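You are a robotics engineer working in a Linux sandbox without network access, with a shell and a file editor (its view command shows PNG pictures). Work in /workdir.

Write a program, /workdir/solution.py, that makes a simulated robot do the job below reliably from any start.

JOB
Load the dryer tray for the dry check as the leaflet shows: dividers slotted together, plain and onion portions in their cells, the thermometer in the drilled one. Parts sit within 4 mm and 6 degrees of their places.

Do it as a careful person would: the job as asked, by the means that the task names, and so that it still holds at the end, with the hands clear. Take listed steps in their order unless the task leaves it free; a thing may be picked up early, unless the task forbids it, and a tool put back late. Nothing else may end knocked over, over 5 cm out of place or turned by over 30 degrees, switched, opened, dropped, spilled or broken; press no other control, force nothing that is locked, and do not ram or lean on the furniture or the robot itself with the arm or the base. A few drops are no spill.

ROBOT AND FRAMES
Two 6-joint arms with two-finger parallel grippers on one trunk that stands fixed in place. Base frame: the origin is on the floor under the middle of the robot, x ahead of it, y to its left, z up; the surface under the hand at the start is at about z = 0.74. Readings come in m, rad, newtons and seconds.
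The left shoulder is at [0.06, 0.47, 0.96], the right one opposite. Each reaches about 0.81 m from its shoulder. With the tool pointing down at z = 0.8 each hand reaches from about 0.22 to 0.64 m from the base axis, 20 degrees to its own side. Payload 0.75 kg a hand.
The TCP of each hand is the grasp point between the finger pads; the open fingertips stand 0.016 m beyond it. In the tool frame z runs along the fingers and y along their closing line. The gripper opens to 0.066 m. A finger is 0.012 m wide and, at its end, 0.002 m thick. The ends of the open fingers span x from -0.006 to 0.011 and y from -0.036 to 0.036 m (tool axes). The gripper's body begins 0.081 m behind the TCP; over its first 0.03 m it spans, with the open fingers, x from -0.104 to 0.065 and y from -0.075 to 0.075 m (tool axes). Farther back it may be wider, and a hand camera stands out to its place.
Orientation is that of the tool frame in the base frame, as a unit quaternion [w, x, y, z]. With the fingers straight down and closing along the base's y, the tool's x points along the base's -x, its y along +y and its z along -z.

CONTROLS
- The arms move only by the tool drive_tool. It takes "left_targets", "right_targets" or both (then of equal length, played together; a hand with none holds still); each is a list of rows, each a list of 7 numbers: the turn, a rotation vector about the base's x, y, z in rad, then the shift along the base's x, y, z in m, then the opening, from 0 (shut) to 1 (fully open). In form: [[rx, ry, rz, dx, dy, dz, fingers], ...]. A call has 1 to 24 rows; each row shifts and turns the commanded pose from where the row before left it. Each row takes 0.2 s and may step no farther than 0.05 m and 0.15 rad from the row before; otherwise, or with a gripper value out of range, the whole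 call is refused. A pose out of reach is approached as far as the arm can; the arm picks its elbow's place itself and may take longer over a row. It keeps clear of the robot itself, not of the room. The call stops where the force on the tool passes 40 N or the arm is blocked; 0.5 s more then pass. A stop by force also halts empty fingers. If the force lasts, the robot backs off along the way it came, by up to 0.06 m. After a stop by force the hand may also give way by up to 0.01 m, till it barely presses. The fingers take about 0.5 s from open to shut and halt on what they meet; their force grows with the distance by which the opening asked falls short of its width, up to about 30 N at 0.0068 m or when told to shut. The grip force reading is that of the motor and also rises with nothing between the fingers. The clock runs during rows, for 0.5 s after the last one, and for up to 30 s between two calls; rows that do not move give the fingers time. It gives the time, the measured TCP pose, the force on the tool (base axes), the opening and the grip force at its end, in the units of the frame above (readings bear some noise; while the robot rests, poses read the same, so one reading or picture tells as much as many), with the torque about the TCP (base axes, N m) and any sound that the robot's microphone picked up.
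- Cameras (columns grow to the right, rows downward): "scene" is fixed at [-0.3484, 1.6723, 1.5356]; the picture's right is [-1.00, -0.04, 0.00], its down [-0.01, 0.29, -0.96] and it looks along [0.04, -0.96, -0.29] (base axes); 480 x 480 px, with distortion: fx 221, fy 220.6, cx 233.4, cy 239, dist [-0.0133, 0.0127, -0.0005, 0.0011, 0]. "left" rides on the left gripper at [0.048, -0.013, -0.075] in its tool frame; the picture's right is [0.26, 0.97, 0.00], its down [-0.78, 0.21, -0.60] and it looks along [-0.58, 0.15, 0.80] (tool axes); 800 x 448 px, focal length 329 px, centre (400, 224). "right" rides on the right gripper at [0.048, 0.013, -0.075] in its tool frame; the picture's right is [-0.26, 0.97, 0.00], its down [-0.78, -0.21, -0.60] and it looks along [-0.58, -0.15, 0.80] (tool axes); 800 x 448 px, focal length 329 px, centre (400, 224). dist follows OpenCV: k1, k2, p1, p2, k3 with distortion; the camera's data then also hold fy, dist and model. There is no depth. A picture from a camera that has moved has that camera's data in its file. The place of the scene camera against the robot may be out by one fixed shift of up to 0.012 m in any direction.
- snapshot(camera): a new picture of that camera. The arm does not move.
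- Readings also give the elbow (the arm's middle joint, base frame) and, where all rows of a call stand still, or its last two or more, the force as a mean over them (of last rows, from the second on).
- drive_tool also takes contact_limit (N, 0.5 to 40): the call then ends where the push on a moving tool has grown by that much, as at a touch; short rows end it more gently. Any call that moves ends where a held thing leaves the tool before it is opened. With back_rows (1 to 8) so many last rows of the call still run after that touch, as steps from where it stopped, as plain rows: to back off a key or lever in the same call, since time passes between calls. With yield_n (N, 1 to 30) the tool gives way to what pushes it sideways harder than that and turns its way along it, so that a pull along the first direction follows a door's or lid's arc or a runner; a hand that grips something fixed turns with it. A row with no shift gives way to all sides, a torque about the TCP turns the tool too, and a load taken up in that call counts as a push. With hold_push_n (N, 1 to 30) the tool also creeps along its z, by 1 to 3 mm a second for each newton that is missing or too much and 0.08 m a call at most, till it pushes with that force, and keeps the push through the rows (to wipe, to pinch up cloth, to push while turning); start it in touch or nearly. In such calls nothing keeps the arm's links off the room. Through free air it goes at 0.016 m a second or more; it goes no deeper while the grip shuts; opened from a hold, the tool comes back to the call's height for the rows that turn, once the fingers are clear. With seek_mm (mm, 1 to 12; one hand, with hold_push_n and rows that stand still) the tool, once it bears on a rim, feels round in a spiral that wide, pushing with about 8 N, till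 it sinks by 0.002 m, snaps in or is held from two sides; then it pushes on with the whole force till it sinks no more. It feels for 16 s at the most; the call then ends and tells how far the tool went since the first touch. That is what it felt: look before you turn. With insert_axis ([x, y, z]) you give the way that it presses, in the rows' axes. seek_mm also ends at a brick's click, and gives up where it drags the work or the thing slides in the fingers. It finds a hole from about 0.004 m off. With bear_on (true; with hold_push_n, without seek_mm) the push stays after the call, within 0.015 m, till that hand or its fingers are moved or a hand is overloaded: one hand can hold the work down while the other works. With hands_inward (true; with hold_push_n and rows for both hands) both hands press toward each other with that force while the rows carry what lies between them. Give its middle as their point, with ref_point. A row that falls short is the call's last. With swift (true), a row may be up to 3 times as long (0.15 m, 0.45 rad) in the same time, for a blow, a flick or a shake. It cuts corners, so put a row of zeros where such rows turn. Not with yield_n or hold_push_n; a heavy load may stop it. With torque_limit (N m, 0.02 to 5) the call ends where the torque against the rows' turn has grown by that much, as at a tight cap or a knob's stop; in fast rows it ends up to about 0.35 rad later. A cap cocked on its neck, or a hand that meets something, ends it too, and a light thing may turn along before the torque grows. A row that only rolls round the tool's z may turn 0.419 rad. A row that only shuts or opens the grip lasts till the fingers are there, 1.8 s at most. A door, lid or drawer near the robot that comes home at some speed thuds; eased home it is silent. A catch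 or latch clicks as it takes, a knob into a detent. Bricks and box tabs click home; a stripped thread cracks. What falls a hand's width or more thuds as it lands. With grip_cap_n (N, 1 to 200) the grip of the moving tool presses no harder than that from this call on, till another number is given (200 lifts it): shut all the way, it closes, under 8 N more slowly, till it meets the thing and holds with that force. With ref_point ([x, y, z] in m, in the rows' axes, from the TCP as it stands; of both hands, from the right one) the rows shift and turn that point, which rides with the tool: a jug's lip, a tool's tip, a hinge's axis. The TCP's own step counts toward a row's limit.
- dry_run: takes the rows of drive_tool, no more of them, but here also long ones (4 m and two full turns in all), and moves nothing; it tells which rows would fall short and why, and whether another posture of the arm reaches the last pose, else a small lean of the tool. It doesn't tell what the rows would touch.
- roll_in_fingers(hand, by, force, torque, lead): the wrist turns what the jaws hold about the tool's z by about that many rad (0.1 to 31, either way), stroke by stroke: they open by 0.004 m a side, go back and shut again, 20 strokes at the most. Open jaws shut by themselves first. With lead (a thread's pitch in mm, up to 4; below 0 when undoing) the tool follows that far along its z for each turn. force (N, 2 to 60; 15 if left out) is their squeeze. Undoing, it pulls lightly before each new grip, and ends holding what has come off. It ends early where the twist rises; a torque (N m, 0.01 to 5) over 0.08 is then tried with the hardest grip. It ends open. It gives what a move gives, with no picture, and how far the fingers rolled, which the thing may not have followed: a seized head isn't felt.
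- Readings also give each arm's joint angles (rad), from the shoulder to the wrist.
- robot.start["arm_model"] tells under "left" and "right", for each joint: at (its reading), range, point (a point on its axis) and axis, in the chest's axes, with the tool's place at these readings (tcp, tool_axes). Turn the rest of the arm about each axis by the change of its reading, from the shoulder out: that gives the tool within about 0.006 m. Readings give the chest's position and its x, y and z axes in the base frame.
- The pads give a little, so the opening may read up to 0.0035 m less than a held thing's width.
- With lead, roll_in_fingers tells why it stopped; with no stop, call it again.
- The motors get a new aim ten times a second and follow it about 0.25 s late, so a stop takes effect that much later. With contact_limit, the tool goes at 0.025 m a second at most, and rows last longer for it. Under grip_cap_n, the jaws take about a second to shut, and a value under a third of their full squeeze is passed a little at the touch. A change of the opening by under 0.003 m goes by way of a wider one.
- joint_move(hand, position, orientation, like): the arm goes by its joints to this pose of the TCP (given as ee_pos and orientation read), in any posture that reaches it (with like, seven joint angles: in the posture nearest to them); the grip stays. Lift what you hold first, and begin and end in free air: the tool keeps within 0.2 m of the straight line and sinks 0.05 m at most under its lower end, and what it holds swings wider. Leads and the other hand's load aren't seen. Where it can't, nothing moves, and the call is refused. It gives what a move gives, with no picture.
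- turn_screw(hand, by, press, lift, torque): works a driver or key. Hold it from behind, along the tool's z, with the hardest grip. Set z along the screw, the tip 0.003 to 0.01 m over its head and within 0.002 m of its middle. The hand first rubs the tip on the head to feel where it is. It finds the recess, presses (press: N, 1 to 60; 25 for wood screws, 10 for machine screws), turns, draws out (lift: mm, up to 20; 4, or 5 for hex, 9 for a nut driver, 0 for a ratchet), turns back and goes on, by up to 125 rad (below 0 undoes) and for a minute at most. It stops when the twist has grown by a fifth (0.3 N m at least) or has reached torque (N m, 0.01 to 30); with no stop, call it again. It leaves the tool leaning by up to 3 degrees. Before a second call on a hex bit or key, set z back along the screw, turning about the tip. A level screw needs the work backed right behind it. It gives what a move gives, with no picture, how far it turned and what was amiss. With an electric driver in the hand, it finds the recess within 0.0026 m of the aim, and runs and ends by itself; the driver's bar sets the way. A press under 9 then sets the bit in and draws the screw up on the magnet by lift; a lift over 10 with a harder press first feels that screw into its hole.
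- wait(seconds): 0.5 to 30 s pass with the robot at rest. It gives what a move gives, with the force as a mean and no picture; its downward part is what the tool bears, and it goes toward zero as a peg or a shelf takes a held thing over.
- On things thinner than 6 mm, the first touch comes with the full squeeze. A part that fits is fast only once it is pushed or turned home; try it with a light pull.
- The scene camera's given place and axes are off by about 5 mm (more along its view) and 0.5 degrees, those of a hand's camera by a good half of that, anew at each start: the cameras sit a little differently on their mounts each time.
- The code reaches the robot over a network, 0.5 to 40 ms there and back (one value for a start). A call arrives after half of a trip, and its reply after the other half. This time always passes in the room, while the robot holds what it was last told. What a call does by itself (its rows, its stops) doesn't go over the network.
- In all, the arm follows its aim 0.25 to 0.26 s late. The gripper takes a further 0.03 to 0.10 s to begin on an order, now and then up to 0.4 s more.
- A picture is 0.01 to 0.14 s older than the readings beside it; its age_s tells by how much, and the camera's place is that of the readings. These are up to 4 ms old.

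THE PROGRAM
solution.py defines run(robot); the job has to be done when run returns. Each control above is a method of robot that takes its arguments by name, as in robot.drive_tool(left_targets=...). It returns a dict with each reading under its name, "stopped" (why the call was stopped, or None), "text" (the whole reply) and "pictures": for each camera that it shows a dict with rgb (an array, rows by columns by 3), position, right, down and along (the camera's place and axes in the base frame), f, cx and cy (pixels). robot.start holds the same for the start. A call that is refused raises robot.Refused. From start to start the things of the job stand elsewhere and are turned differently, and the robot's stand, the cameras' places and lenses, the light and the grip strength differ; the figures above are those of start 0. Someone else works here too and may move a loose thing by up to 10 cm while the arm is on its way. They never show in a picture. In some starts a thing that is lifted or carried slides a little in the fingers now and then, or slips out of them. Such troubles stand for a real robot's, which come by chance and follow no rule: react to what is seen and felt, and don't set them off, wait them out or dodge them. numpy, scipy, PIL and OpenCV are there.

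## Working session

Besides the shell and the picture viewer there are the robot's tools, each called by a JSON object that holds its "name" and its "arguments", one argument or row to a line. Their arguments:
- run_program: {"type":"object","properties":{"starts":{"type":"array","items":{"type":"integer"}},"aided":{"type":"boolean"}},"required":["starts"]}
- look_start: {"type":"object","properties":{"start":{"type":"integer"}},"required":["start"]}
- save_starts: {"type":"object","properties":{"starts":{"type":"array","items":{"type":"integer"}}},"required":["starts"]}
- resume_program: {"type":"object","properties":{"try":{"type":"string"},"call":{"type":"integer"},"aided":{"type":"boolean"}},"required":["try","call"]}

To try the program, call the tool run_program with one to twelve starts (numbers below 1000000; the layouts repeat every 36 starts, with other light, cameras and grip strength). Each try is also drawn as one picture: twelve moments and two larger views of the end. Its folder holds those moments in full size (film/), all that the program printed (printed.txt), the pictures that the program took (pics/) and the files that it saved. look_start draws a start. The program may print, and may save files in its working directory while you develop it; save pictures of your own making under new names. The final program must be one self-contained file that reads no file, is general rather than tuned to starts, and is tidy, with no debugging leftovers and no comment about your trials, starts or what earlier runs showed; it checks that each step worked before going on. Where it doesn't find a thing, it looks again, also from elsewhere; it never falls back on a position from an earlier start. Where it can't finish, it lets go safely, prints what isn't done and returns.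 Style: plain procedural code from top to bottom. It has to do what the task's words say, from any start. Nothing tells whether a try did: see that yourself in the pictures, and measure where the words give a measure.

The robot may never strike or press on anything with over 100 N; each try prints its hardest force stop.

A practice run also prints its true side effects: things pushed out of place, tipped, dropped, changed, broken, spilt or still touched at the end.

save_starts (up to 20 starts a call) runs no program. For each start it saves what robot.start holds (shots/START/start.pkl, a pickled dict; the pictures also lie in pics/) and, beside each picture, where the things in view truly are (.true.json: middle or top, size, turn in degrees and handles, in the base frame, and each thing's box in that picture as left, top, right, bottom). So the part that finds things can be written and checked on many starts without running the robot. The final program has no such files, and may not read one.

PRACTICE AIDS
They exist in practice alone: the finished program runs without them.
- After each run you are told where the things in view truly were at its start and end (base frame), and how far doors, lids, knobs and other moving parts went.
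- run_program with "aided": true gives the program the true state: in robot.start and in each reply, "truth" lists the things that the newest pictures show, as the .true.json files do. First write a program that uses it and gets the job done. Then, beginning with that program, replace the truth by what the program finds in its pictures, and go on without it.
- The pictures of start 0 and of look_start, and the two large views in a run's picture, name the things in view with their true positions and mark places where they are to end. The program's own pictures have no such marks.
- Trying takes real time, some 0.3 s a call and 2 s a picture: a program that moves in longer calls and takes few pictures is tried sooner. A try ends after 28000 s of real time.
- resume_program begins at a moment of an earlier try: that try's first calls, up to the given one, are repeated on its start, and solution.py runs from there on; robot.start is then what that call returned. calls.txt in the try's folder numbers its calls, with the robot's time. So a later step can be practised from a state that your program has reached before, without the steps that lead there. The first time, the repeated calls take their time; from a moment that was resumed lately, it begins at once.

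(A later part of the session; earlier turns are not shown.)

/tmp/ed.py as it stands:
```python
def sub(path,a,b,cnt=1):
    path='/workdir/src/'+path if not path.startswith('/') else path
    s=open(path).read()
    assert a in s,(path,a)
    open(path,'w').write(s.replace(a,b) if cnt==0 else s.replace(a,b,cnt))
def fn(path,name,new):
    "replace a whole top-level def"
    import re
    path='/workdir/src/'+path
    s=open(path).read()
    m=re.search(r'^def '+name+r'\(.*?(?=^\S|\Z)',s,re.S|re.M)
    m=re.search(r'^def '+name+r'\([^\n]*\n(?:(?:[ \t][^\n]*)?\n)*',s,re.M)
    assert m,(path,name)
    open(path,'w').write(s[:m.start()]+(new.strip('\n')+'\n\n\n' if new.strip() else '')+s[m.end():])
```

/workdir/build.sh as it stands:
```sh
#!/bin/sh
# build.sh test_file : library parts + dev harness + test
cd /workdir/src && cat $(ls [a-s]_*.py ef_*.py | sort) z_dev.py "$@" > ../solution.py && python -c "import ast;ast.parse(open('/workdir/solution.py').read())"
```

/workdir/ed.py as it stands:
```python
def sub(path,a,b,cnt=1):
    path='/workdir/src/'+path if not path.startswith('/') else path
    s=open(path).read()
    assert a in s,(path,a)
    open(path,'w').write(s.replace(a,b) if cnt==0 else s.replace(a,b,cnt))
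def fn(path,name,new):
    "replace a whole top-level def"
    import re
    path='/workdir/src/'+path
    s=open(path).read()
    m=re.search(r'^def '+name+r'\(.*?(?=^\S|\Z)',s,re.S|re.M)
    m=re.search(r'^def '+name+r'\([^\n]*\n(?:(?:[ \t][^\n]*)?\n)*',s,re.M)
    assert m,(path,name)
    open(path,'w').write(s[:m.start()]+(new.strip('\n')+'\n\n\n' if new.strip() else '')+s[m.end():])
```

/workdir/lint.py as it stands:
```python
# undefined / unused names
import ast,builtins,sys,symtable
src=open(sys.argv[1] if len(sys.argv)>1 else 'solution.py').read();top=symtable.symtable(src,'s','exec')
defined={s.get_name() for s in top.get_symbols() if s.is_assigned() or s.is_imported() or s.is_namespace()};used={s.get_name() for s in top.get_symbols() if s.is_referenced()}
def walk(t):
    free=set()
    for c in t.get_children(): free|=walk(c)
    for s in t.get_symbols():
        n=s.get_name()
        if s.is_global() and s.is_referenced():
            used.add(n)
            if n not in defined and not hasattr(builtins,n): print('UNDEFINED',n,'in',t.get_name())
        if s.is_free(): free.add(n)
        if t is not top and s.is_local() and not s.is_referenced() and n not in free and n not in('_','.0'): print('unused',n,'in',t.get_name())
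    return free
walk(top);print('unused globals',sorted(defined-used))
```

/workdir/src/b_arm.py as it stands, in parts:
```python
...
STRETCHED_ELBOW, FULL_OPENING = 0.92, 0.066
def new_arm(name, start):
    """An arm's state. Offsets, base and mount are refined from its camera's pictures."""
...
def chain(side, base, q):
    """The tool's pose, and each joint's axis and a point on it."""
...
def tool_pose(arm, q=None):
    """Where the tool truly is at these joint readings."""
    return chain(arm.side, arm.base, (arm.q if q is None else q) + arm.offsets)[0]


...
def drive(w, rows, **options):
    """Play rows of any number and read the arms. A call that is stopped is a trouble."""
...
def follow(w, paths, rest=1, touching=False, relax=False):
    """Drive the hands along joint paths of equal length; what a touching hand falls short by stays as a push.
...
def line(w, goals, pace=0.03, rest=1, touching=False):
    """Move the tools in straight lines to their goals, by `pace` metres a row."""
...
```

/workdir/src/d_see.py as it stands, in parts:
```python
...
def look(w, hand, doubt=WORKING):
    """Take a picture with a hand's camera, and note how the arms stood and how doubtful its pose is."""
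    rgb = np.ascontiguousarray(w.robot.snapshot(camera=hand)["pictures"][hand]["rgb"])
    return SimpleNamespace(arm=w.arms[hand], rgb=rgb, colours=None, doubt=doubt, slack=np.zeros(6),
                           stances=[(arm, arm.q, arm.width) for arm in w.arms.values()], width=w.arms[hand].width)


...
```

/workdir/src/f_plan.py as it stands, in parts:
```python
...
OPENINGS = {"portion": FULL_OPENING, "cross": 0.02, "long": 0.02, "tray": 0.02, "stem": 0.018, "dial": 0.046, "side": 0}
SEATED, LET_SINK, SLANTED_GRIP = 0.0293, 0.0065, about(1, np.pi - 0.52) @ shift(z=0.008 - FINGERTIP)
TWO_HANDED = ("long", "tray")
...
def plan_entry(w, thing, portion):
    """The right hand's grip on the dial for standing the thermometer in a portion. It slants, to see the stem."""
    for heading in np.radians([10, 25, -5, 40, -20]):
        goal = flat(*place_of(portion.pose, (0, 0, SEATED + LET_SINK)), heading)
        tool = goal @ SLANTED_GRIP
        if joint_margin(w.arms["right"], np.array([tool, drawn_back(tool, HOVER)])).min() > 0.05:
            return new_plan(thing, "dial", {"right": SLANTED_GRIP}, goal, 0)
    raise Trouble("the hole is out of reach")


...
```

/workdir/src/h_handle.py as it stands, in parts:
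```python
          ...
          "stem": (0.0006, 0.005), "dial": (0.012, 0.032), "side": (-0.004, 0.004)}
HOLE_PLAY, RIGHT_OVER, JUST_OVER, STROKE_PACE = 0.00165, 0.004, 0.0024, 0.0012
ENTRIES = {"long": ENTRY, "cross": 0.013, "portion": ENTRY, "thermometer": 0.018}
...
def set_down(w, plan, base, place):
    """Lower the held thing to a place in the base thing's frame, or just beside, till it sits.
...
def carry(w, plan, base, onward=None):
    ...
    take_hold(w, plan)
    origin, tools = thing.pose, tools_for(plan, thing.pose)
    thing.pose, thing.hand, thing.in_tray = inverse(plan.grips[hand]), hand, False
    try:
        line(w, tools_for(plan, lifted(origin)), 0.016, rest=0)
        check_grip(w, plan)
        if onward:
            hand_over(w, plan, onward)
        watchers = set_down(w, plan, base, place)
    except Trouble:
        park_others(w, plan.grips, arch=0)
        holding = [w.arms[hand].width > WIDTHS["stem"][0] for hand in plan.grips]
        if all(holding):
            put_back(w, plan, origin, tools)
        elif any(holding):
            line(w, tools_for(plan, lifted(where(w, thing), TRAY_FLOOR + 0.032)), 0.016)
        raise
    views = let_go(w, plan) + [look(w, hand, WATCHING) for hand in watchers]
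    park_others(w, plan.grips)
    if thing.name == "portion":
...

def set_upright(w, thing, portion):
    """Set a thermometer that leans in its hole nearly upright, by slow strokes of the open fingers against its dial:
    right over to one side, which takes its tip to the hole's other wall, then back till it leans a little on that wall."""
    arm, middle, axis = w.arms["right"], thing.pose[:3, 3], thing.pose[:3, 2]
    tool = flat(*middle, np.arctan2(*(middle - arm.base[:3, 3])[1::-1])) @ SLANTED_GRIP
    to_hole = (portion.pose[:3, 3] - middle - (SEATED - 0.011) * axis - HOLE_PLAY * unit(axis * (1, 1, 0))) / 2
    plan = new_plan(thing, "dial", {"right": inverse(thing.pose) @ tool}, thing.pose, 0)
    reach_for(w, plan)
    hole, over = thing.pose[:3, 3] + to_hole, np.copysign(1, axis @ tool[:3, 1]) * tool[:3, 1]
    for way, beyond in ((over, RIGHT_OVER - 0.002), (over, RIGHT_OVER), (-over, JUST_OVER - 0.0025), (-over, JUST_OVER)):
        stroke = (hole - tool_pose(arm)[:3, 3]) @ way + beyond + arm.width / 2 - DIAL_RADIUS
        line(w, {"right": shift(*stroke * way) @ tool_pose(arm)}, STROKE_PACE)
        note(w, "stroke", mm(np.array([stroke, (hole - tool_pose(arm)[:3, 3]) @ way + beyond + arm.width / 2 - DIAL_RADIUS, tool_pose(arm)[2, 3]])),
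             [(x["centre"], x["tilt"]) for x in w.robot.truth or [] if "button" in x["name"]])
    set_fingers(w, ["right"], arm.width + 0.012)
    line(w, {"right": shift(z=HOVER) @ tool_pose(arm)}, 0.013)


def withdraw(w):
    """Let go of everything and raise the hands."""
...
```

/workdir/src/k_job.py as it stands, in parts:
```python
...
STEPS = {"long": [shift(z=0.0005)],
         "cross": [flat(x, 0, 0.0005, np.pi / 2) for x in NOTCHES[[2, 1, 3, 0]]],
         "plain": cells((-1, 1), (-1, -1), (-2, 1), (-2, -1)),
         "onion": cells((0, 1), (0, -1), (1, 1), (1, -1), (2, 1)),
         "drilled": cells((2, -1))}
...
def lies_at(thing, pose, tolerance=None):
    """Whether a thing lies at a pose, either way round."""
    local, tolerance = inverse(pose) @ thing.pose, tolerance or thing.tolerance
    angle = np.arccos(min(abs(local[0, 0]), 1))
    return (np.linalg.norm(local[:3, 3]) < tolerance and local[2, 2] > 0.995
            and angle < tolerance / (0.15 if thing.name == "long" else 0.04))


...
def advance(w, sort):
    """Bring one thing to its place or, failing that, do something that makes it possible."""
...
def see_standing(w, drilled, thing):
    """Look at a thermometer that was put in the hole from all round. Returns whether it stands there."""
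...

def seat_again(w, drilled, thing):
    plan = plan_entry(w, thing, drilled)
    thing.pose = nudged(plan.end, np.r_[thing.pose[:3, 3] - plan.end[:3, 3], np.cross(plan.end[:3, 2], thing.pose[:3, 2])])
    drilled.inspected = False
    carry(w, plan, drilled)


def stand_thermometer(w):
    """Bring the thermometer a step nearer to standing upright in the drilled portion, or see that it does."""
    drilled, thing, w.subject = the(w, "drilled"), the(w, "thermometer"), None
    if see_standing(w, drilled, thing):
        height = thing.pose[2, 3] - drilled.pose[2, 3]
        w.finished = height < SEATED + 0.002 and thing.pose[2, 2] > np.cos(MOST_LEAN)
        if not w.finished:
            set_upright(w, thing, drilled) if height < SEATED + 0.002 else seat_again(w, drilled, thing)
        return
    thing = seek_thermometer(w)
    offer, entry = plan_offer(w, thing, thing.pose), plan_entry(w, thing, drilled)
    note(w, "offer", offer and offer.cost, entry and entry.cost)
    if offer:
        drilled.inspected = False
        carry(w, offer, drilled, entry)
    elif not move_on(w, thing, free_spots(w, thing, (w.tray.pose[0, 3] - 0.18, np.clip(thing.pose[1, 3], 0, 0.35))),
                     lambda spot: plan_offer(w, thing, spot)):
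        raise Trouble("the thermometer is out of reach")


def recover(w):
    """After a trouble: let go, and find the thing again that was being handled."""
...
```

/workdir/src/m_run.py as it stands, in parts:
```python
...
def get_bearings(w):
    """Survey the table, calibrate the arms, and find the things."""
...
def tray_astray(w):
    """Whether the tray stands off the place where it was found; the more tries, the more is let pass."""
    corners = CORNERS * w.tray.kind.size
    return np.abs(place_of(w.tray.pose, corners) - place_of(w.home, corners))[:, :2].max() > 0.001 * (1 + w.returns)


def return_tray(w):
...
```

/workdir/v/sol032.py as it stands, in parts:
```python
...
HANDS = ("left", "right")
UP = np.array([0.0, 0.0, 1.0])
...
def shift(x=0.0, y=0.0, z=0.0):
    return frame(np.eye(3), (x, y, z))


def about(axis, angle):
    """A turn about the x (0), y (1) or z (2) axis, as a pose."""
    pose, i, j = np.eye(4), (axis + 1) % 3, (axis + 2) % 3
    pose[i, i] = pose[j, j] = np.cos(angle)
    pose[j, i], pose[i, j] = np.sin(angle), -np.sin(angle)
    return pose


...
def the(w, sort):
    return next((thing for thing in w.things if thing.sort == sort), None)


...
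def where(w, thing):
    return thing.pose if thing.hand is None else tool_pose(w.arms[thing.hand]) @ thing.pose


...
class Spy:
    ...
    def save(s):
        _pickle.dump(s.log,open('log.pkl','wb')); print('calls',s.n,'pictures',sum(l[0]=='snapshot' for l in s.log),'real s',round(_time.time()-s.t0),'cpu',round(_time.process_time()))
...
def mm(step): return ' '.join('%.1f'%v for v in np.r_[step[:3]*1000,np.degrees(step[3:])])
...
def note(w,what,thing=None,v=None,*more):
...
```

```bash
cd /workdir && cat src/g_look.py src/d_see.py
```

```text
# ------------------------------------------------------------------ keeping track of things

SURVEY = [(0.30, 0.33, 0.98, 0, -5), (0.36, 0.54, 0.98, 0, -5), (0.55, 0.54, 0.96, 0, 0), (0.54, 0.33, 0.96, 0, 0),
          (0.52, 0.40, 0.93, -100, -10), (0.45, 0.24, 0.87, -85, 20), (0.37, 0.15, 0.85, -15, 25),
          (0.47, 0.16, 0.92, 0, -10), (0.40, 0.14, 0.88, 85, -15), (0.42, 0.30, 0.94, 50, 10)]
SLID = np.array([0.003, 0.003, 1e-4, 1e-4, 1e-4, 0.008])
KNOWN = np.array([0.0003, 0.0003, 1e-4, 1e-4, 1e-4, 0.001])
RELEASED = np.array([0.001, 0.001, 1e-4, 1e-4, 1e-4, 0.02])
STILL = np.array([0.003, 0.003, 1e-4, 1e-4, 1e-4, 0.04])
PLACED = np.array([0.005, 0.005, 0.003, 0.05, 0.05, 0.06])
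STANDING = np.array([0.004, 0.004, 0.002, 0.15, 0.15, 0.15])
FALLEN = np.array([0.02, 0.02, 0.012, 0.25, 0.25, 0.2])
HELD = np.array([0.004, 0.0006, 0.003, 0.012, 0.06, 0.012])


def parking(arm):
    return flat(0.3, 0.52 * arm.side, 0.95, 0) @ about(1, np.pi)


def park_others(w, busy, arch=0.04):
    """Take the hands that are not busy to their own sides, one after the other."""
    for hand, arm in w.arms.items():
        if hand not in busy and np.linalg.norm(miss_of(w, {hand: parking(arm)})) > 0.05:
            travel(w, {hand: parking(arm)}, arch)


def go_to(w, goals):
    """Take empty, open hands to these poses, once any other hand is out of the way."""
    for arm in w.arms.values():
        arm.fingers = 1.0
    park_others(w, goals)
    travel(w, goals)


def survey(w, again):
    """Pictures of the whole table from both hands; each time again from somewhat other places."""
    views, chance = [], np.random.default_rng(again)
    for spot in SURVEY:
        x, y, z, yaw, lean = spot + min(again, 1) * chance.uniform((-0.04, 0, 0, -20, -6), (0, 0.04, 0.03, 20, 6))
        travel(w, {hand: flat(x, y * arm.side, z, np.radians(yaw) * arm.side) @ about(1, np.pi - np.radians(lean))
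                   for hand, arm in w.arms.items()}, 0.04 * (not views))
        views += [look(w, hand, SURVEYING) for hand in HANDS]
    return views


def look_around(w, target, tilt=0.5, distance=0.22):
    """Three pictures of a spot from different sides, by the hand on its side."""
    arm = w.arms["left" if target[1] > 0 else "right"]
    views, outward = [], np.arctan2(*(target - arm.base[:3, 3])[1::-1])
    for swing in (-1.1, 0, 1.1):
        _, tool = viewpoint(w, arm, target, outward + swing, tilt, distance)
        if tool is not None:
            go_to(w, {arm.name: tool})
            views.append(look(w, arm.name))
    return views


def sort_portion(thing, views):
    """Tell onion from plain by its yellower brown and its pale flakes, and the drilled one by its dark middle."""
    middle = place_of(thing.pose, (0, 0, 0.011))
    top = np.stack(np.meshgrid(np.arange(-36, 37), np.arange(-20, 21), [11]), axis=-1).reshape(-1, 3) / 1000
    for view in best_views(views, middle, 1):
        pixels = pixels_of(view.arm, camera_in(view), place_of(thing.pose, top))[0].reshape(41, 73, 2)
        free = sample(clear_of_fingers(view), pixels) > 250
        red, green, blue = np.moveaxis((sample(view.rgb, pixels) + 4) * view.arm.gains, 2, 0)
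        if free.mean() > 0.5 and free[15:26, 31:42].all() and sight_quality(view, middle) > thing.sighting:
            flakes = np.percentile(np.log(green / cv2.medianBlur(np.uint8(np.clip(green, 1, 255)), 13))[free], 97)
            yellow = np.median(np.log(green**2 / red / blue)[free])
            hole = cv2.blur(green, (5, 5))[17:24, 33:40].min() / np.median(green[8:33, 24:49])
            thing.sort = "drilled" if hole < 0.5 else "onion" if flakes + 2 * yellow > 0.34 else "plain"
            thing.sighting = sight_quality(view, middle)
            thing.features = flakes + 2 * yellow, hole  # dev


def refit(w, views, thing, doubt, doubts=(0.008, 0.005, 0.003, 0.0015, 0.001)):
    """Update a thing from the pictures; the tray and its contents count as one piece.

    That piece is trusted to stay under a portion. Dividers shove it about, the cross ones the long one on its own.
    """
    contents = [other for other in w.things if other.in_tray and other is not thing and other.name in COUNTS]
    if thing.name == "thermometer":
        match_again(w, views, thing, doubt)
    elif thing is w.tray:
        fit(w, views, [(thing, doubt)], contents, doubts)
        pooled = sum(other.seen * other.shown for other in contents) / (30 + sum(other.shown for other in contents))
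        thing.seen, thing.ends_seen = max(thing.seen, pooled), max(thing.ends_seen, pooled)
    elif not over_tray(w, *where(w, thing)[:2, 3]):
        fit(w, views, [(thing, doubt)], doubts=doubts)
    else:
        fit(w, views, [(thing, doubt), (w.tray, KNOWN if thing.name == "portion" else SLID)], contents, doubts,
            unseen=w.tray if thing.name == "cross" and contents else None)
        matched = [(other.seen - 0.25) * other.shown for other in contents or [w.tray]]
        if sum(matched) < -10:
            w.subject = w.tray
            raise Trouble("the tray is not where it was")


def locate(w, views, thing):
    """Update a thing that lies flat or, if that matches the pictures clearly better, aslant on others."""
    thing.in_tray = False
    expected = thing.pose
    refit(w, views, thing, PLACED if len(views) < 3 else FALLEN, (0.012, 0.008, 0.005, 0.003, 0.0015, 0.001))
    aslant, matched = thing.pose, thing.seen
    note(w, "aslant", thing, step_between(expected, thing.pose), matched)
    thing.pose = resting(w, thing.name, *expected[:2, 3], yaw_of(expected))
    refit(w, views, thing, LYING)
    note(w, "level", thing, step_between(expected, thing.pose), thing.seen)
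    rise = place_of(aslant, CORNERS * thing.kind.size)[:, 2].max() - thing.pose[2, 3] - thing.kind.size[2] / 2
    if matched > thing.seen + 0.1 and rise > 0.005:
        thing.pose, thing.seen = aslant, matched
    thing.in_tray = over_tray(w, *thing.pose[:2, 3])


def find_thermometer(w, spots):
    """Look closely at these spots till one shows the thermometer lying there. Returns it, if found."""
    for spot in spots:
        views = look_around(w, spot, 0.6, 0.17)
        if len(views) > 1:
            on_tray = over_tray(w, *spot[:2])
            masks = [clear_of_fingers(view) if on_tray else clear_of_known(w, view) for view in views]
            score, share, pose = match_lying(w, views, masks, spot, 0.018)
            note(w, "spot", views, spot, pose)
            if score > (0.27 if on_tray else 0.18):
                w.things.append(new_thing("thermometer", pose))
                return w.things[-1]
    return None


def seek_thermometer(w):
    """Find the thermometer anew: where it was last, then round there, then all over the table."""
    last, thing = the(w, "thermometer"), None
    if last:
        forget(w, last)
        spot = np.r_[last.pose[:2, 3], BOARD_TOP + 0.008]
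        thing = find_thermometer(w, [spot]) or find_thermometer(w, odd_spots(w, look_around(w, spot, distance=0.26), 2))
    if thing is None:
        w.surveys += 1
        thing = find_thermometer(w, odd_spots(w, survey(w, w.surveys), 4))
    if thing is None:
        raise Trouble("cannot find the thermometer")
    return thing


def missing(w):
    counts = {name: count - sum(thing.name == name for thing in w.things) for name, count in COUNTS.items()}
    return {name: count for name, count in counts.items() if count > 0}


def forget(w, thing):
    w.things = [other for other in w.things if other is not thing]


def borne_out(thing):
    """Whether the last pictures matched a thing; a divider in the tray may lie in the portions' shade."""
    return thing.seen > (0.27 if thing.in_tray and thing.name != "portion" else 0.45) and thing.ends_seen > 0.45


def well_shown(views, thing):
    return max(sight_quality(view, thing.pose[:3, 3]) for view in views) > 4


def take_stock(w, views):
    """Update all that the pictures show well: forget what they belie, and find what is missing."""
    known = [thing for thing in w.things if thing.name in COUNTS]
    near = [thing for thing in known if well_shown(views, thing)]
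    fit(w, views, [(w.tray, SLID)] + [(thing, STILL) for thing in near],
        [thing for thing in known if not well_shown(views, thing)], (0.006, 0.004, 0.0025, 0.0015, 0.001))
    for thing in [thing for thing in near if thing.shown > 60 and not borne_out(thing)]:
        confirm(w, views, thing)
    for name, count in missing(w).items():
        covered = [new_thing(name, place) for place in open_places(w, name)[0]] if name in STEPS else []
        for thing in find_all(w, views, name, count + 4) + covered:
            if name in missing(w):
                w.things.append(thing)
                confirm(w, views, thing)
    for thing in w.things:
        if thing.name == "portion" and not thing.handled:
            sort_portion(thing, views)


def confirm(w, views, thing):
    """Find a thing near where it is thought to be, or forget it."""
    locate(w, views, thing)
    note(w, "found", thing)
    thing.inspected = False
    if not borne_out(thing) or thing.shown < 90:
        forget(w, thing)


def find_again(w, lost=None):
    """Look for what is missing: first round where a lost thing was, then all over the table."""
    if lost:
        views = look_around(w, np.r_[lost.pose[:2, 3], BOARD_TOP], distance=0.26)
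        confirm(w, views, lost)
        take_stock(w, views)
    for _ in range(2):
        if missing(w):
            w.surveys += 1
            take_stock(w, survey(w, w.surveys))
    if missing(w):
        raise Trouble("cannot find every " + " and ".join(missing(w)))


# ------------------------------------------------------------------ pictures

def ramp(value, zero, one):
    return np.clip((value - zero) / (one - zero), 0, 1)


def white_balance(pictures):
    """Gains that give the green board its known colour."""
    pixels = np.vstack([rgb[::4, ::4].reshape(-1, 3) for rgb in pictures]) + 4.0
    tints = np.log(pixels[:, [0, 2]] / pixels[:, [1]])
    centre = np.array([-0.38, -0.16])
    for radius in (0.2, 0.15, 0.1, 0.1):
        board = (np.linalg.norm(tints - centre, axis=1) < radius) & (pixels[:, 1] > 50)
        centre = np.median(tints[board], axis=0)
    red, blue = np.exp([-0.36, -0.12] - centre)
    return np.float32([red, 1, blue]) * np.float32(104 / np.median(pixels[board, 1]))


def colour_maps(rgb, gains):
    """How surely each pixel has each of the colours that matter here, from 0 to 255."""
    smooth = (cv2.GaussianBlur(np.float32(rgb), (0, 0), 0.7) + 4) * gains
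    red, blue = np.log(smooth[..., 0] / smooth[..., 1]), np.log(smooth[..., 2] / smooth[..., 1])
    bright, plain = smooth.max(axis=2), ramp(np.hypot(red, blue), 0.22, 0.12)
    maps = {"blue": ramp(blue, 0.14, 0.32) * ramp(red, -0.05, -0.25),
            "green": ramp(red, -0.1, -0.24) * ramp(blue, 0.04, -0.04) * ramp(red, -0.85, -0.65) * ramp(bright, 18, 28),
            "brown": ramp(red, 0.0, 0.1) * ramp(red - blue, 0.22, 0.38),
            "grey": plain * ramp(bright, 55, 75),
            "dark": ramp(bright, 68, 52)}
    shaded = ramp(bright, 30, 20) * (1 - maps["blue"]) * ramp(cv2.blur(maps["brown"], (61, 61)), 0.02, 0.1)
    maps["brown"] = np.maximum(maps["brown"], shaded)
    return {name: np.uint8(255 * value) for name, value in maps.items()}


def pixels_of(arm, camera, points):
    """Where points of the base frame lie in the picture, and their depths."""
    local = place_of(inverse(camera), points)
    return arm.centre + arm.focal * local[:, :2] / np.maximum(local[:, 2:], 1e-3), local[:, 2]


def sample(image, pixels):
    grid = np.float32(pixels.reshape(len(pixels), -1, 2))
    values = cv2.remap(image, grid, None, cv2.INTER_LINEAR)
    return np.float32(values).reshape(pixels.shape[:-1] + image.shape[2:])


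SURVEYING = np.array([0.0005] * 3 + [0.0018] * 3)
WORKING = np.array([0.0005, 0.0005, 0.0012, 0.004, 0.004, 0.002])
WATCHING = np.array([0.0025] * 3 + [0.007] * 3)


def look(w, hand, doubt=WORKING):
    """Take a picture with a hand's camera, and note how the arms stood and how doubtful its pose is."""
    rgb = np.ascontiguousarray(w.robot.snapshot(camera=hand)["pictures"][hand]["rgb"])
    return SimpleNamespace(arm=w.arms[hand], rgb=rgb, colours=None, doubt=doubt, slack=np.zeros(6),
                           stances=[(arm, arm.q, arm.width) for arm in w.arms.values()], width=w.arms[hand].width)


def colours_of(view):
    if view.colours is None:
        view.colours = colour_maps(view.rgb, view.arm.gains)
    return view.colours


def joints_in(view, arm):
    return next(q for other, q, _ in view.stances if other is arm)


def tool_in(view, arm):
    return nudged(tool_pose(arm, joints_in(view, arm)), view.slack * (arm is view.arm))


def camera_in(view):
    return tool_in(view, view.arm) @ view.arm.mount


def pose_in(w, view, thing):
    return thing.pose if thing.hand is None else tool_in(view, w.arms[thing.hand]) @ thing.pose


def clear_of_fingers(view):
    """A mask of the pixels that the fingers of both hands leave free."""
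    mask, camera = np.full(view.rgb.shape[:2], 255, np.uint8), camera_in(view)
    for (arm, _, width), hull, side in itertools.product(view.stances, FINGER_HULLS, (-1, 1)):
        points = place_of(tool_in(view, arm), (np.array(hull) + (0, width / 2, 0)) * (1, side, 1))
        pixels, depths = pixels_of(view.arm, camera, points)
        if arm is view.arm or depths.min() > 0.02:
            cv2.fillConvexPoly(mask, cv2.convexHull(np.int32(np.clip(pixels, -3000, 3000))), 0)
    return cv2.erode(mask, np.ones((9, 9), np.uint8), borderType=cv2.BORDER_CONSTANT, borderValue=0)


# ------------------------------------------------------------------ fitting outlines to pictures

def block_outline(corners, eye, spacing):
    """Points on a box's outline as seen from the eye, each with its outward and its lengthwise direction."""
    rows, facing = [np.zeros((0, 9))], np.array([eye < corners[0], eye > corners[1]])
    for along, a, b in itertools.product(range(3), (0, 1), (0, 1)):
        i, j = (along + 1) % 3, (along + 2) % 3
        if facing[a, i] != facing[b, j]:
            count = max(1, int((corners[1, along] - corners[0, along]) / spacing))
            edge = np.zeros((count, 9))
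            edge[:, along] = np.linspace(*corners[:, along], 2 * count + 1)[1::2]
            edge[:, [i, j, 3 + i, 3 + j, 6 + along]] = corners[a, i], corners[b, j], 2 * a - 1, 2 * b - 1, 1
            rows.append(edge)
    return np.vstack(rows)


def finger_outline(width):
    rows = []
    for side, (edge, front) in itertools.product((-1, 1), zip(FINGER_EDGES, (1, -1))):
        tip, root = (edge + (0, width / 2, 0)) * (1, side, 1)
        rows += [np.r_[tip + part * (root - tip), front, 0, 0, unit(root - tip)] for part in np.linspace(0.2, 1, 25)]
    return np.array(rows)


def hidden_by(thing, pose, eye, points, alike):
    """Which sight lines meet the thing before the points or, if it is coloured alike, anywhere."""
    start = place_of(inverse(pose), eye)
    rays = place_of(inverse(pose), points) - start
    cuts = (thing.kind.solids[:, :, None] - start) / np.where(np.abs(rays) < 1e-9, 1e-9, rays)
    enter, leave = cuts.min(axis=1).max(axis=2), cuts.max(axis=1).min(axis=2)
    return ((enter < leave) & (leave > 0) & ((enter < 1) | alike)).any(axis=0)


def find_edges(view, inside, outside, pixels, normals, reach):
    """Search across the expected outline for the change of colour. Returns its offsets and how clear it is."""
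    steps = np.arange(-reach - 4, reach + 5)
    across = pixels[:, None] + steps[:, None] * normals[:, None]
    within, without = sample(inside, across), sample(outside, across)
    at = np.arange(4, len(steps) - 4)
    clarity = np.minimum((within[:, at - 1] + within[:, at - 2]) / 2,
                         (without[:, at + 2] + without[:, at + 3] + without[:, at + 4]) / 3) / 255
    clarity *= 1 - 0.4 * (steps[at] / reach) ** 2
    offsets = np.float64(steps[at][clarity.argmax(axis=1)])
    for _ in range(2):
        profile = sample(view.rgb, pixels[:, None] + (offsets[:, None] + np.linspace(-2.5, 2.5, 11))[..., None]
                         * normals[:, None])
        ground = profile[:, -2:].mean(axis=1, keepdims=True)
        contrast = profile[:, :2].mean(axis=1, keepdims=True) - ground
        share = ((profile - ground) * contrast).sum(axis=2) / ((contrast**2).sum(axis=2) + 1e-6)
        offsets += (np.clip(share, 0, 1).sum(axis=1) - 5.5) / 2
    return offsets, clarity.max(axis=1)


def measure(w, view, thing, free_pixels, doubt):
    """Compare a thing's expected outline with a picture, searching as far as `doubt` metres from it."""
    arm, camera, pose, shape = view.arm, camera_in(view), pose_in(w, view, thing), thing.kind
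    eye = camera[:3, 3]
    if thing.name == "fingers":
        outline = finger_outline(view.width)
    else:
        outline = np.vstack([block_outline(b, place_of(inverse(pose), eye), shape.spacing) for b in shape.blocks])
    points, ends = place_of(pose, outline[:, :3]), np.abs(outline[:, 0]) > shape.size[0] / 2 - 0.006
    planes = unit(np.cross(points - eye, outline[:, 6:] @ pose[:3, :3].T))
    planes *= np.sign((planes * (outline[:, 3:6] @ pose[:3, :3].T)).sum(axis=1))[:, None]
    points += shape.rounding * planes
    pixels, depths = pixels_of(arm, camera, points)
    keep = (depths > 0.03) & (depths < 0.6) & (np.abs(pixels - arm.centre) < arm.centre - 5).all(axis=1)
    if thing.name != "fingers" and keep.any():
        keep[keep] = sample(free_pixels, pixels[keep]) > 250
        apart = np.unique(np.round(np.c_[pixels / 4, planes]), axis=0, return_index=True)[1]
        keep &= np.isin(np.arange(len(keep)), apart)
        beside = points + planes * 3 * depths[:, None] / arm.focal
        for other in w.things:
            if keep.any() and other.name != "board" and not (other is thing and thing.name == "portion"):
                keep[keep] = ~hidden_by(other, pose_in(w, view, other), eye, beside[keep],
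                                        other.kind.colour == shape.colour != "grey")
    if keep.sum() < 3:
        return None
    points, pixels, depths, planes = points[keep], pixels[keep], depths[keep], planes[keep]
    slant = planes @ camera[:3, :2]
    scale = depths * np.linalg.norm(slant, axis=1) / arm.focal
    colours = colours_of(view)
    outside = colours[shape.ground] if shape.ground else 255 - colours[shape.colour]
    reach = int(np.clip(doubt / np.median(scale), 3, 45))
    offsets, clarity = find_edges(view, colours[shape.colour], outside, pixels, unit(slant), reach)
    return SimpleNamespace(view=view, thing=thing, clear=clarity > 0.4, gaps=offsets * scale,
                           slopes=np.c_[planes, np.cross(points, planes)], ends=ends[keep],
                           noise=np.hypot(np.hypot(0.4 * scale, shape.rough), (reach - 3) * scale / 5),
                           pixels=pixels, normals=unit(slant), scale=scale)  # dev


def twists(pose, axes=None):
    """Shifts and turns about a pose's origin, along the given axes, as twists about the base's origin."""
    axes = np.eye(3) if axes is None else axes
    return np.block([[axes, np.cross(pose[:3, 3], axes.T).T], [np.zeros((3, 3)), axes]])


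def arm_twists(view, arm):
    """How the tool moves with the arm's joint offsets and with its base."""
    _, axes, points = chain(arm.side, arm.base, joints_in(view, arm) + arm.offsets)
    return np.hstack([np.c_[np.cross(points, axes), axes].T, twists(arm.base)])


ARM_DOUBT = np.r_[0.02, 0.02, 0.02, 0.05, 0.02, 0.03, [0.003] * 3, [0.012] * 3, [0.0025] * 3, [0.003] * 3]


def gap_slopes(w, found, columns, size):
    """How a measured outline moves against its camera with each unknown."""
    view, thing, result = found.view, found.thing, np.zeros((6, size))
    for hand, sign in ((view.arm.name, -1), (thing.hand, 1)):
        if hand == view.arm.name:
            result[:, columns[id(view)]] += sign * twists(tool_in(view, view.arm))
        if hand in columns:
            result[:, columns[hand][:12]] += sign * arm_twists(view, w.arms[hand])
    if view.arm.name in columns:
        result[:, columns[view.arm.name][12:]] -= twists(camera_in(view), tool_in(view, view.arm)[:3, :3])
    if thing.in_tray and id(w.tray) in columns:
        result[:, columns[id(w.tray)]] += twists(w.tray.pose)
    if id(thing) in columns:
        axes = None if thing.hand is None else tool_in(view, w.arms[thing.hand])[:3, :3]
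        result[:, columns[id(thing)]] += twists(pose_in(w, view, thing), axes)
    return result


def fit(w, views, loose, fixed=(), doubts=(0.008, 0.005, 0.003, 0.001, 0.001), calibrate=False, unseen=None):
    """Move the loose things, given as (thing, doubt of its pose), till their outlines match the pictures.

    Each picture's camera pose gives a little, held by the fixed things; with `calibrate`, so do the arms'
    offsets, bases and camera mounts. Each thing's `shown` becomes the number of its outline's points in view,
    `seen` the share of them that match, and `ends_seen` the share that is found at its ends.
    """
    things = [thing for thing, _ in loose if thing is not unseen] + [thing for thing in fixed if thing.name != "thermometer"]
    arms = list(w.arms.values()) if calibrate else []
    priors = ([(id(thing), doubt) for thing, doubt in loose] + [(arm.name, ARM_DOUBT) for arm in arms]
              + [(id(view), view.doubt) for view in views])
    ends = np.cumsum([len(doubt) for _, doubt in priors])
    columns = {key: np.arange(end - len(doubt), end) for (key, doubt), end in zip(priors, ends)}
    stiffness = 1 / np.concatenate([doubt for _, doubt in priors]) ** 2
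    strain = np.concatenate([np.zeros(6 * len(loose))]
                            + [np.r_[arm.offsets, step_between(arm.given_base, arm.base),
                                     step_between(arm.given_mount, arm.mount)] for arm in arms]
                            + [view.slack for view in views])
    for doubt in doubts:
        masks = [clear_of_fingers(view) for view in views]
        measured = [measure(w, view, thing, mask, doubt) for view, mask in zip(views, masks) for thing in things
                    if thing.name != "fingers" or thing.hand == view.arm.name]
        measured = [found for found in measured if found is not None]
        slopes = [gap_slopes(w, found, columns, ends[-1]) for found in measured]
        change = np.zeros(ends[-1])
        for _ in range(4):
            information, pull = np.diag(stiffness), -stiffness * strain
            for found, slope in zip(measured, slopes):
                misses = (found.gaps - found.slopes @ (slope @ change)) / found.noise
                weights = found.clear / (1 + (misses / 2) ** 2) ** 2 / found.noise**2 / max(3, found.clear.sum() / 12)
                information += slope.T @ ((found.slopes.T * weights) @ found.slopes) @ slope
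                pull += slope.T @ (found.slopes.T @ (weights * found.gaps))
            change = np.linalg.solve(information, pull)
        strain += change
        for thing, _ in loose:
            move_to(w, thing, nudged(thing.pose, change[columns[id(thing)]]))
        for arm in arms:
            offsets, base, mount = change[columns[arm.name]].reshape(3, 6)
            arm.offsets, arm.base, arm.mount = arm.offsets + offsets, nudged(arm.base, base), nudged(arm.mount, mount)
        for view in views:
            view.slack = view.slack + change[columns[id(view)]]
    for thing in things:
        own = [(found.clear, np.abs(found.gaps) < 2.5 * found.noise, found.ends)
               for found in measured if found.thing is thing]
        clear, near, ends = np.hstack([np.zeros((3, 0), bool), *own])
        thing.shown, thing.seen = len(clear), (clear & near).sum() / (5 + len(clear))
        thing.ends_seen = (2 + (clear & ends).sum()) / (3 + ends.sum())
    w.measured = measured  # dev
```

```bash
cd /workdir && cat > src/t_ramp.py <<'EOF'
def run(robot):
    t=robot.start['t']
    def go(tag,ws,d=0,**o):
        nonlocal t
        r=robot.drive_tool(right_targets=[[0,0,0,d*(-1)**i,0,0,x/66] for i,x in enumerate(ws)],**o)
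        print(tag,'rows',len(ws),'dt %.2f'%(r['t']-t),'w %.2f'%(r['right_grip_width']*1000),'F',r['right_grip_force'],r['stopped']);t=r['t']
        return r
    go('to30',[30])
    go('ramp',np.linspace(30.25,36,24))
    go('to30',[30])
    go('ramp8',np.linspace(30.25,32,8))
    go('one',[33])
    go('one',[34])
    go('to30',[30])
    go('ramp tiny',np.linspace(30.25,36,24),1e-5)
    go('to30',[30])
    go('ramp8 tiny',np.linspace(30.25,32,8),1e-5)
    go('to30',[30])
    go('ramp8 1e-4',np.linspace(30.25,32,8),1e-4)
    go('to30',[30])
    go('3.1',[33.1])
    r=go('cap',[60],grip_cap_n=2)
    r=go('cap',[0],grip_cap_n=2)
    r=go('cap',[30])
    print(r['text'])
EOF
./build.sh t_ramp.py
```

```text
(no output)
```

{"name": "run_program", "arguments": {
  "starts": [58]
}}

```text
start 58: the program ran to its end; ended at 35 s after 17 calls; force stops 0; side effects: none; picture: runs/042_start58/film.png
truly, at the start (base frame, m): dryer tray middle [0.528, 0.07, 0.758], turned -90.0 degrees; long divider middle [0.38, 0.07, 0.756], turned -90.0 degrees; cross divider middle [0.282, 0.168, 0.756], turned 83.0 degrees; cross divider middle [0.337, 0.185, 0.756], turned -90.0 degrees; cross divider middle [0.338, -0.045, 0.756], turned -90.0 degrees; plain beef portion middle [0.355, 0.385, 0.759], turned 4.0 degrees; plain beef portion middle [0.412, 0.519, 0.759], turned 48.0 degrees; plain beef portion middle [0.48, 0.385, 0.759], turned -2.0 degrees; plain beef portion middle [0.673, 0.413, 0.756], turned 10.0 degrees; onion beef portion middle [0.348, -0.271, 0.759], turned -88.0 degrees; onion beef portion middle [0.36, -0.418, 0.755], turned -75.0 degrees; onion beef portion middle [0.456, -0.245, 0.759], turned -5.0 degrees; onion beef portion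 middle [0.463, -0.394, 0.757], turned -137.0 degrees; onion beef portion middle [0.576, -0.245, 0.759], turned 3.0 degrees; drilled onion portion middle [0.576, -0.335, 0.759], turned -2.0 degrees; button thermometer middle [0.58, 0.386, 0.763], turned -14.0 degrees
truly, at the end (base frame, m): dryer tray middle [0.528, 0.07, 0.758], turned -90.0 degrees; long divider middle [0.38, 0.07, 0.756], turned -90.0 degrees; cross divider middle [0.282, 0.168, 0.756], turned 83.0 degrees; cross divider middle [0.337, 0.185, 0.756], turned -90.0 degrees; cross divider middle [0.338, -0.045, 0.756], turned -90.0 degrees; plain beef portion middle [0.355, 0.385, 0.759], turned 4.0 degrees; plain beef portion middle [0.412, 0.519, 0.759], turned 48.0 degrees; plain beef portion middle [0.48, 0.385, 0.759], turned -2.0 degrees; plain beef portion middle [0.673, 0.413, 0.756], turned 10.0 degrees; onion beef portion middle [0.348, -0.271, 0.759], turned -88.0 degrees; onion beef portion middle [0.36, -0.418, 0.755], turned -75.0 degrees; onion beef portion middle [0.456, -0.245, 0.759], turned -5.0 degrees; onion beef portion middle [0.463, -0.394, 0.757], turned -137.0 degrees; onion beef portion middle [0.576, -0.245, 0.759], turned 3.0 degrees; drilled onion portion middle [0.576, -0.335, 0.759], turned -2.0 degrees; button thermometer middle [0.58, 0.386, 0.763], turned -14.0 degrees
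to30 rows 1 dt 1.00 w 30.20 F 0.1 None
ramp rows 24 dt 6.00 w 36.20 F 0.0 None
to30 rows 1 dt 0.80 w 30.00 F 0.0 None
ramp8 rows 8 dt 2.60 w 31.90 F 0.0 None
one rows 1 dt 1.30 w 32.90 F 0.1 None
one rows 1 dt 1.20 w 33.80 F 0.1 None
to30 rows 1 dt 1.30 w 30.10 F 0.0 None
ramp tiny rows 24 dt 5.50 w 35.20 F 0.0 None
to30 rows 1 dt 0.90 w 30.10 F 0.0 None
ramp8 tiny rows 8 dt 2.20 w 31.30 F 0.1 None
to30 rows 1 dt 1.20 w 30.30 F 0.0 None
ramp8 1e-4 rows 8 dt 2.10 w 31.20 F 0.0 None
to30 rows 1 dt 1.30 w 30.20 F 0.1 None
3.1 rows 1 dt 1.20 w 33.10 F 0.1 None
cap rows 1 dt 1.00 w 60.50 F 0.1 None
cap rows 1 dt 4.30 w 0.00 F 2.8 None
cap rows 1 dt 0.90 w 29.90 F 0.0 None
t: 34.8
left_ee_pos: [0.3181, 0.1557, 1.0637]
left_orientation: [-0.002, 0.001, 1.0, 0.005]
left_force: [0.5, -0.6, -0.1]
left_mean force: [-0.23, 0.36, 0.02]
left_ft_torque: [-0.06, -0.03, -0.02]
left_grip_width: 0.0659
left_grip_force: 0.3
left_joint angles: [0.885, 0.169, 0.0, 1.342, -0.003, 1.641, 0.883]
left_elbow: [0.1289, 0.3844, 1.2435]
right_ee_pos: [0.4025, -0.1081, 0.9576]
right_orientation: [-0.007, -0.002, 1.0, -0.008]
right_force: [-11.7, -13.1, -5.6]
right_mean force: [-5.29, -5.37, -2.54]
right_ft_torque: [0.19, -0.29, 0.02]
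right_grip_width: 0.0299
right_grip_force: 0.0
right_joint angles: [0.813, 0.534, 0.0, 1.138, 0.0, 1.491, 0.81]
right_elbow: [0.2002, -0.3221, 1.1907]
right joints allow a turn about the tool's z of: [2.094, -3.84]
chest position: [-0.0, -0.0, 0.9601]
chest axes: [[1.0, 0.0, 0.0], [0.0, 1.0, 0.0], [0.0, 0.0, 1.0]]
```

```bash
cd /workdir && rm -rf src_bak7 && cp -r src src_bak7 && PYTHONPATH=. python - <<'EOF'
from ed import *
fn('src/h_handle.py','set_upright','''def nudge(w, point, across, lean):
    """Shift a point of what the right hand holds along the closing line, and lean it that way.
    Only the wrist moves, whose joints have the least play."""
    arm = w.arms["right"]
    tool, axes, points = chain(arm.side, arm.base, arm.q + arm.offsets)
    side, motion = tool[:3, 1], np.cross(axes[3:], point - points[3:])
    change = np.linalg.solve([motion @ side, motion @ np.cross(side, UP), np.cross(axes[3:], UP) @ side], (across, 0, lean))
    follow(w, {"right": [arm.q + np.r_[0, 0, 0, part * change] for part in (0.25, 0.5, 0.75, 1)]})


def peek(w, tag, thing, portion):  # dev
    look(w, "right")
    T = w.robot.truth or []
    P = where(w, thing); tool = tool_pose(w.arms["right"]); side = tool[:3, 1]; ahead = np.cross(side, UP)
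    rim = P[:3, 3] - P[:3, 2] * (P[2, 3] - portion.pose[2, 3] - 0.011) - portion.pose[:3, 3]
    note(w, tag, "rim %.1f %.1f lean %.1f %.1f z %.1f w %.1f" % (1000 * rim @ ahead, 1000 * rim @ side, 57.3 * P[:3, 2] @ ahead, 57.3 * P[:3, 2] @ side, 1000 * (P[2, 3] - portion.pose[2, 3] - SEATED), 1000 * w.arms["right"].width),
         [(x["centre"], x["tilt"]) for x in T if "button" in x["name"]], [x["centre"] for x in T if "drilled" in x["name"]])


def lean_on_rim(w, thing, portion):
    """Lean the thermometer a little against the rim of its hole and let it go slowly, so that it cannot fall across."""
    arm = w.arms["right"]
    side = tool_pose(arm)[:3, 1]
    way = np.copysign(1, ((w.tray.pose @ STEPS["drilled"][0])[:3, 3] - portion.pose[:3, 3]) @ side)
    peek(w, "in", thing, portion)
    pose = where(w, thing)
    rim = pose[:3, 3] - pose[:3, 2] * (pose[2, 3] - portion.pose[2, 3] - 0.011)
    nudge(w, rim, (portion.pose[:3, 3] - rim) @ side + way * (HOLE_PLAY + PRESS), way * FIRST_LEAN - pose[:3, 2] @ side)
    if BACK:
        nudge(w, rim, -way * BACK, way * (LEAN - FIRST_LEAN))
    if TOUCH:
        drive(w, {"right": [[0.0] * 7]}, grip_cap_n=2)
        line(w, {"right": shift(z=SEATED + portion.pose[2, 3] - where(w, thing)[2, 3] - 0.001) @ tool_pose(arm)}, 0.002)
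    peek(w, "leant %d" % way, thing, portion)
    if SLOW:
        widths = arm.width + np.linspace(-0.003, 0.004, 22)
        drive(w, {"right": [[0, 0, 0, 0, 0, 1e-5, float(width / FULL_OPENING)] for width in widths]})
        arm.fingers = widths[-1] / FULL_OPENING
    if TOUCH:
        arm.fingers = (arm.width + 0.005) / FULL_OPENING
        drive(w, {"right": [[0.0] * 6 + [arm.fingers]]})
        drive(w, {"right": [[0.0] * 6 + [arm.fingers]]}, grip_cap_n=200)
    if SLOW or TOUCH:
        peek(w, "loose", thing, portion)
''')
sub('src/h_handle.py','HOLE_PLAY, RIGHT_OVER, JUST_OVER, STROKE_PACE = 0.00165, 0.004, 0.0024, 0.0012','HOLE_PLAY, PRESS, BACK, FIRST_LEAN, LEAN, SLOW, TOUCH = 0.00165, 0.0008, 0, 0.044, 0.044, True, False')
sub('src/h_handle.py','''        watchers = set_down(w, plan, base, place)
''','''        watchers = set_down(w, plan, base, place)
        if base.sort == "drilled":
            lean_on_rim(w, thing, base)
''')
sub('src/k_job.py','set_upright(w, thing, drilled) if height < SEATED + 0.002 else seat_again(w, drilled, thing)','seat_again(w, drilled, thing)')
sub('src/f_plan.py','''    for heading in np.radians([10, 25, -5, 40, -20]):
''','''    outward = np.arctan2(*(portion.pose[:3, 3] - w.arms["right"].base[:3, 3])[1::-1])
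    for heading in outward + np.radians([0, -15, 15, -30]):
''')
sub('src/f_plan.py','SEATED, LET_SINK, SLANTED_GRIP = 0.0293, 0.0065,','SEATED, LET_SINK, SLANTED_GRIP = 0.0293, 0.004,')
EOF
cat > src/t_seat.py <<'EOF'
def _run(robot):
    global PRESS, BACK, FIRST_LEAN, LEAN, SLOW, TOUCH
    w = SimpleNamespace(robot=robot, arms={hand: new_arm(hand, robot.start) for hand in HANDS}, things=[], home=None,
                        subject=None, surveys=0, returns=0, troubled=False, finished=False)
    get_bearings(w)
    OPT=[(0.0008,0,0.044,0.044,True,False),(0.0008,0.0004,0.017,0.044,True,False),(0.0008,0.0004,0.017,0.044,False,False),(0.0008,0,0.044,0.044,False,True)]
    k=int(robot.start['left_ee_pos'][0]*1e4);done=0;last=0
    for _ in range(36):
        try:
            if w.troubled: recover(w);continue
            drilled=the(w,'drilled');thing=the(w,'thermometer')
            if not lies_at(drilled,w.tray.pose@STEPS['drilled'][0],0.012): advance(w,'drilled');continue
            if tray_astray(w) and not done: return_tray(w);continue
            if see_standing(w,drilled,thing):
                tl=[x['tilt'] for _,_,r in robot.log[-14:] for x in r.get('truth') or [] if 'button' in x['name']][-1:]
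                dr=[x['centre'] for _,_,r in robot.log[-14:] for x in r.get('truth') or [] if 'drilled' in x['name']][-1:]
                o=np.arctan2(*(drilled.pose[:3, 3] - w.arms["right"].base[:3, 3])[1::-1]);R=about(2,o)[:3,:3]
                print(robot.n,'RESULT',last,tl,'est %.1f'%np.degrees(np.arccos(thing.pose[2,2])),'dir',mm(thing.pose[:3,2]@R*.0573)[:-5],'off',mm((thing.pose[:3,3]-drilled.pose[:3,3])@R),'drilled',dr,mm(drilled.pose[:3,3]@R),file=robot.out,flush=True)
                done+=1
                if done>=11: break
                k+=1;last=k%len(OPT);PRESS, BACK, FIRST_LEAN, LEAN, SLOW, TOUCH=OPT[last];seat_again(w,drilled,thing)
            else: stand_thermometer(w)
        except (Trouble, robot.Refused) as trouble:
            note(w, "TROUBLE", str(trouble));w.troubled=True
    withdraw(w)
def run(robot):
    robot=Spy(robot)
    try: _run(robot)
    except Exception: _tb.print_exc()
    finally: robot.save()
EOF
./build.sh t_seat.py && python lint.py | grep UNDEF; df -h /workdir | tail -1; du -sh runs
```

```text
UNDEFINED RESUME in run
/dev/vda        252G   21G   61G  26% /
19G	runsTraceback (most recent call last):
  File "<stdin>", line 2, in <module>
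  File "/workdir/ed.py", line 10, in fn
    s=open(path).read()
      ~~~~^^^^^^
FileNotFoundError: [Errno 2] No such file or directory: '/workdir/src/src/h_handle.py'
```

```bash
cd /workdir && PYTHONPATH=. python - <<'EOF'
from ed import *
fn('h_handle.py','set_upright','''def nudge(w, point, across, lean):
    """Shift a point of what the right hand holds along the closing line, and lean it that way.
    Only the wrist moves, whose joints have the least play."""
    arm = w.arms["right"]
    tool, axes, points = chain(arm.side, arm.base, arm.q + arm.offsets)
    side, motion = tool[:3, 1], np.cross(axes[3:], point - points[3:])
    change = np.linalg.solve([motion @ side, motion @ np.cross(side, UP), np.cross(axes[3:], UP) @ side], (across, 0, lean))
    follow(w, {"right": [arm.q + np.r_[0, 0, 0, part * change] for part in (0.25, 0.5, 0.75, 1)]})


def peek(w, tag, thing, portion):  # dev
    look(w, "right")
    T = w.robot.truth or []
    P = where(w, thing); tool = tool_pose(w.arms["right"]); side = tool[:3, 1]; ahead = np.cross(side, UP)
    rim = P[:3, 3] - P[:3, 2] * (P[2, 3] - portion.pose[2, 3] - 0.011) - portion.pose[:3, 3]
    note(w, tag, "rim %.1f %.1f lean %.1f %.1f z %.1f w %.1f" % (1000 * rim @ ahead, 1000 * rim @ side, 57.3 * P[:3, 2] @ ahead, 57.3 * P[:3, 2] @ side, 1000 * (P[2, 3] - portion.pose[2, 3] - SEATED), 1000 * w.arms["right"].width),
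         [(x["centre"], x["tilt"]) for x in T if "button" in x["name"]], [x["centre"] for x in T if "drilled" in x["name"]])


def lean_on_rim(w, thing, portion):
    """Lean the thermometer a little against the rim of its hole and let it go slowly, so that it cannot fall across."""
    arm = w.arms["right"]
    side = tool_pose(arm)[:3, 1]
    way = np.copysign(1, ((w.tray.pose @ STEPS["drilled"][0])[:3, 3] - portion.pose[:3, 3]) @ side)
    peek(w, "in", thing, portion)
    pose = where(w, thing)
    rim = pose[:3, 3] - pose[:3, 2] * (pose[2, 3] - portion.pose[2, 3] - 0.011)
    nudge(w, rim, (portion.pose[:3, 3] - rim) @ side + way * (HOLE_PLAY + PRESS), way * FIRST_LEAN - pose[:3, 2] @ side)
    if BACK:
        nudge(w, rim, -way * BACK, way * (LEAN - FIRST_LEAN))
    if TOUCH:
        drive(w, {"right": [[0.0] * 7]}, grip_cap_n=2)
        line(w, {"right": shift(z=SEATED + portion.pose[2, 3] - where(w, thing)[2, 3] - 0.001) @ tool_pose(arm)}, 0.002)
    peek(w, "leant %d" % way, thing, portion)
    if SLOW:
        widths = arm.width + np.linspace(-0.003, 0.004, 22)
        drive(w, {"right": [[0, 0, 0, 0, 0, 1e-5, float(width / FULL_OPENING)] for width in widths]})
        arm.fingers = widths[-1] / FULL_OPENING
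    if TOUCH:
        arm.fingers = (arm.width + 0.005) / FULL_OPENING
        drive(w, {"right": [[0.0] * 6 + [arm.fingers]]})
        drive(w, {"right": [[0.0] * 6 + [arm.fingers]]}, grip_cap_n=200)
    if SLOW or TOUCH:
        peek(w, "loose", thing, portion)
''')
sub('h_handle.py','HOLE_PLAY, RIGHT_OVER, JUST_OVER, STROKE_PACE = 0.00165, 0.004, 0.0024, 0.0012','HOLE_PLAY, PRESS, BACK, FIRST_LEAN, LEAN, SLOW, TOUCH = 0.00165, 0.0008, 0, 0.044, 0.044, True, False')
sub('h_handle.py','''        watchers = set_down(w, plan, base, place)
''','''        watchers = set_down(w, plan, base, place)
        if base.sort == "drilled":
            lean_on_rim(w, thing, base)
''')
sub('k_job.py','set_upright(w, thing, drilled) if height < SEATED + 0.002 else seat_again(w, drilled, thing)','seat_again(w, drilled, thing)')
sub('f_plan.py','''    for heading in np.radians([10, 25, -5, 40, -20]):
''','''    outward = np.arctan2(*(portion.pose[:3, 3] - w.arms["right"].base[:3, 3])[1::-1])
    for heading in outward + np.radians([0, -15, 15, -30]):
''')
sub('f_plan.py','SEATED, LET_SINK, SLANTED_GRIP = 0.0293, 0.0065,','SEATED, LET_SINK, SLANTED_GRIP = 0.0293, 0.004,')
EOF
./build.sh t_seat.py && python lint.py | grep UNDEF; rm -rf runs/0[0-2]*; du -sh runs
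```

```text
UNDEFINED RESUME in run
11G	runs
```

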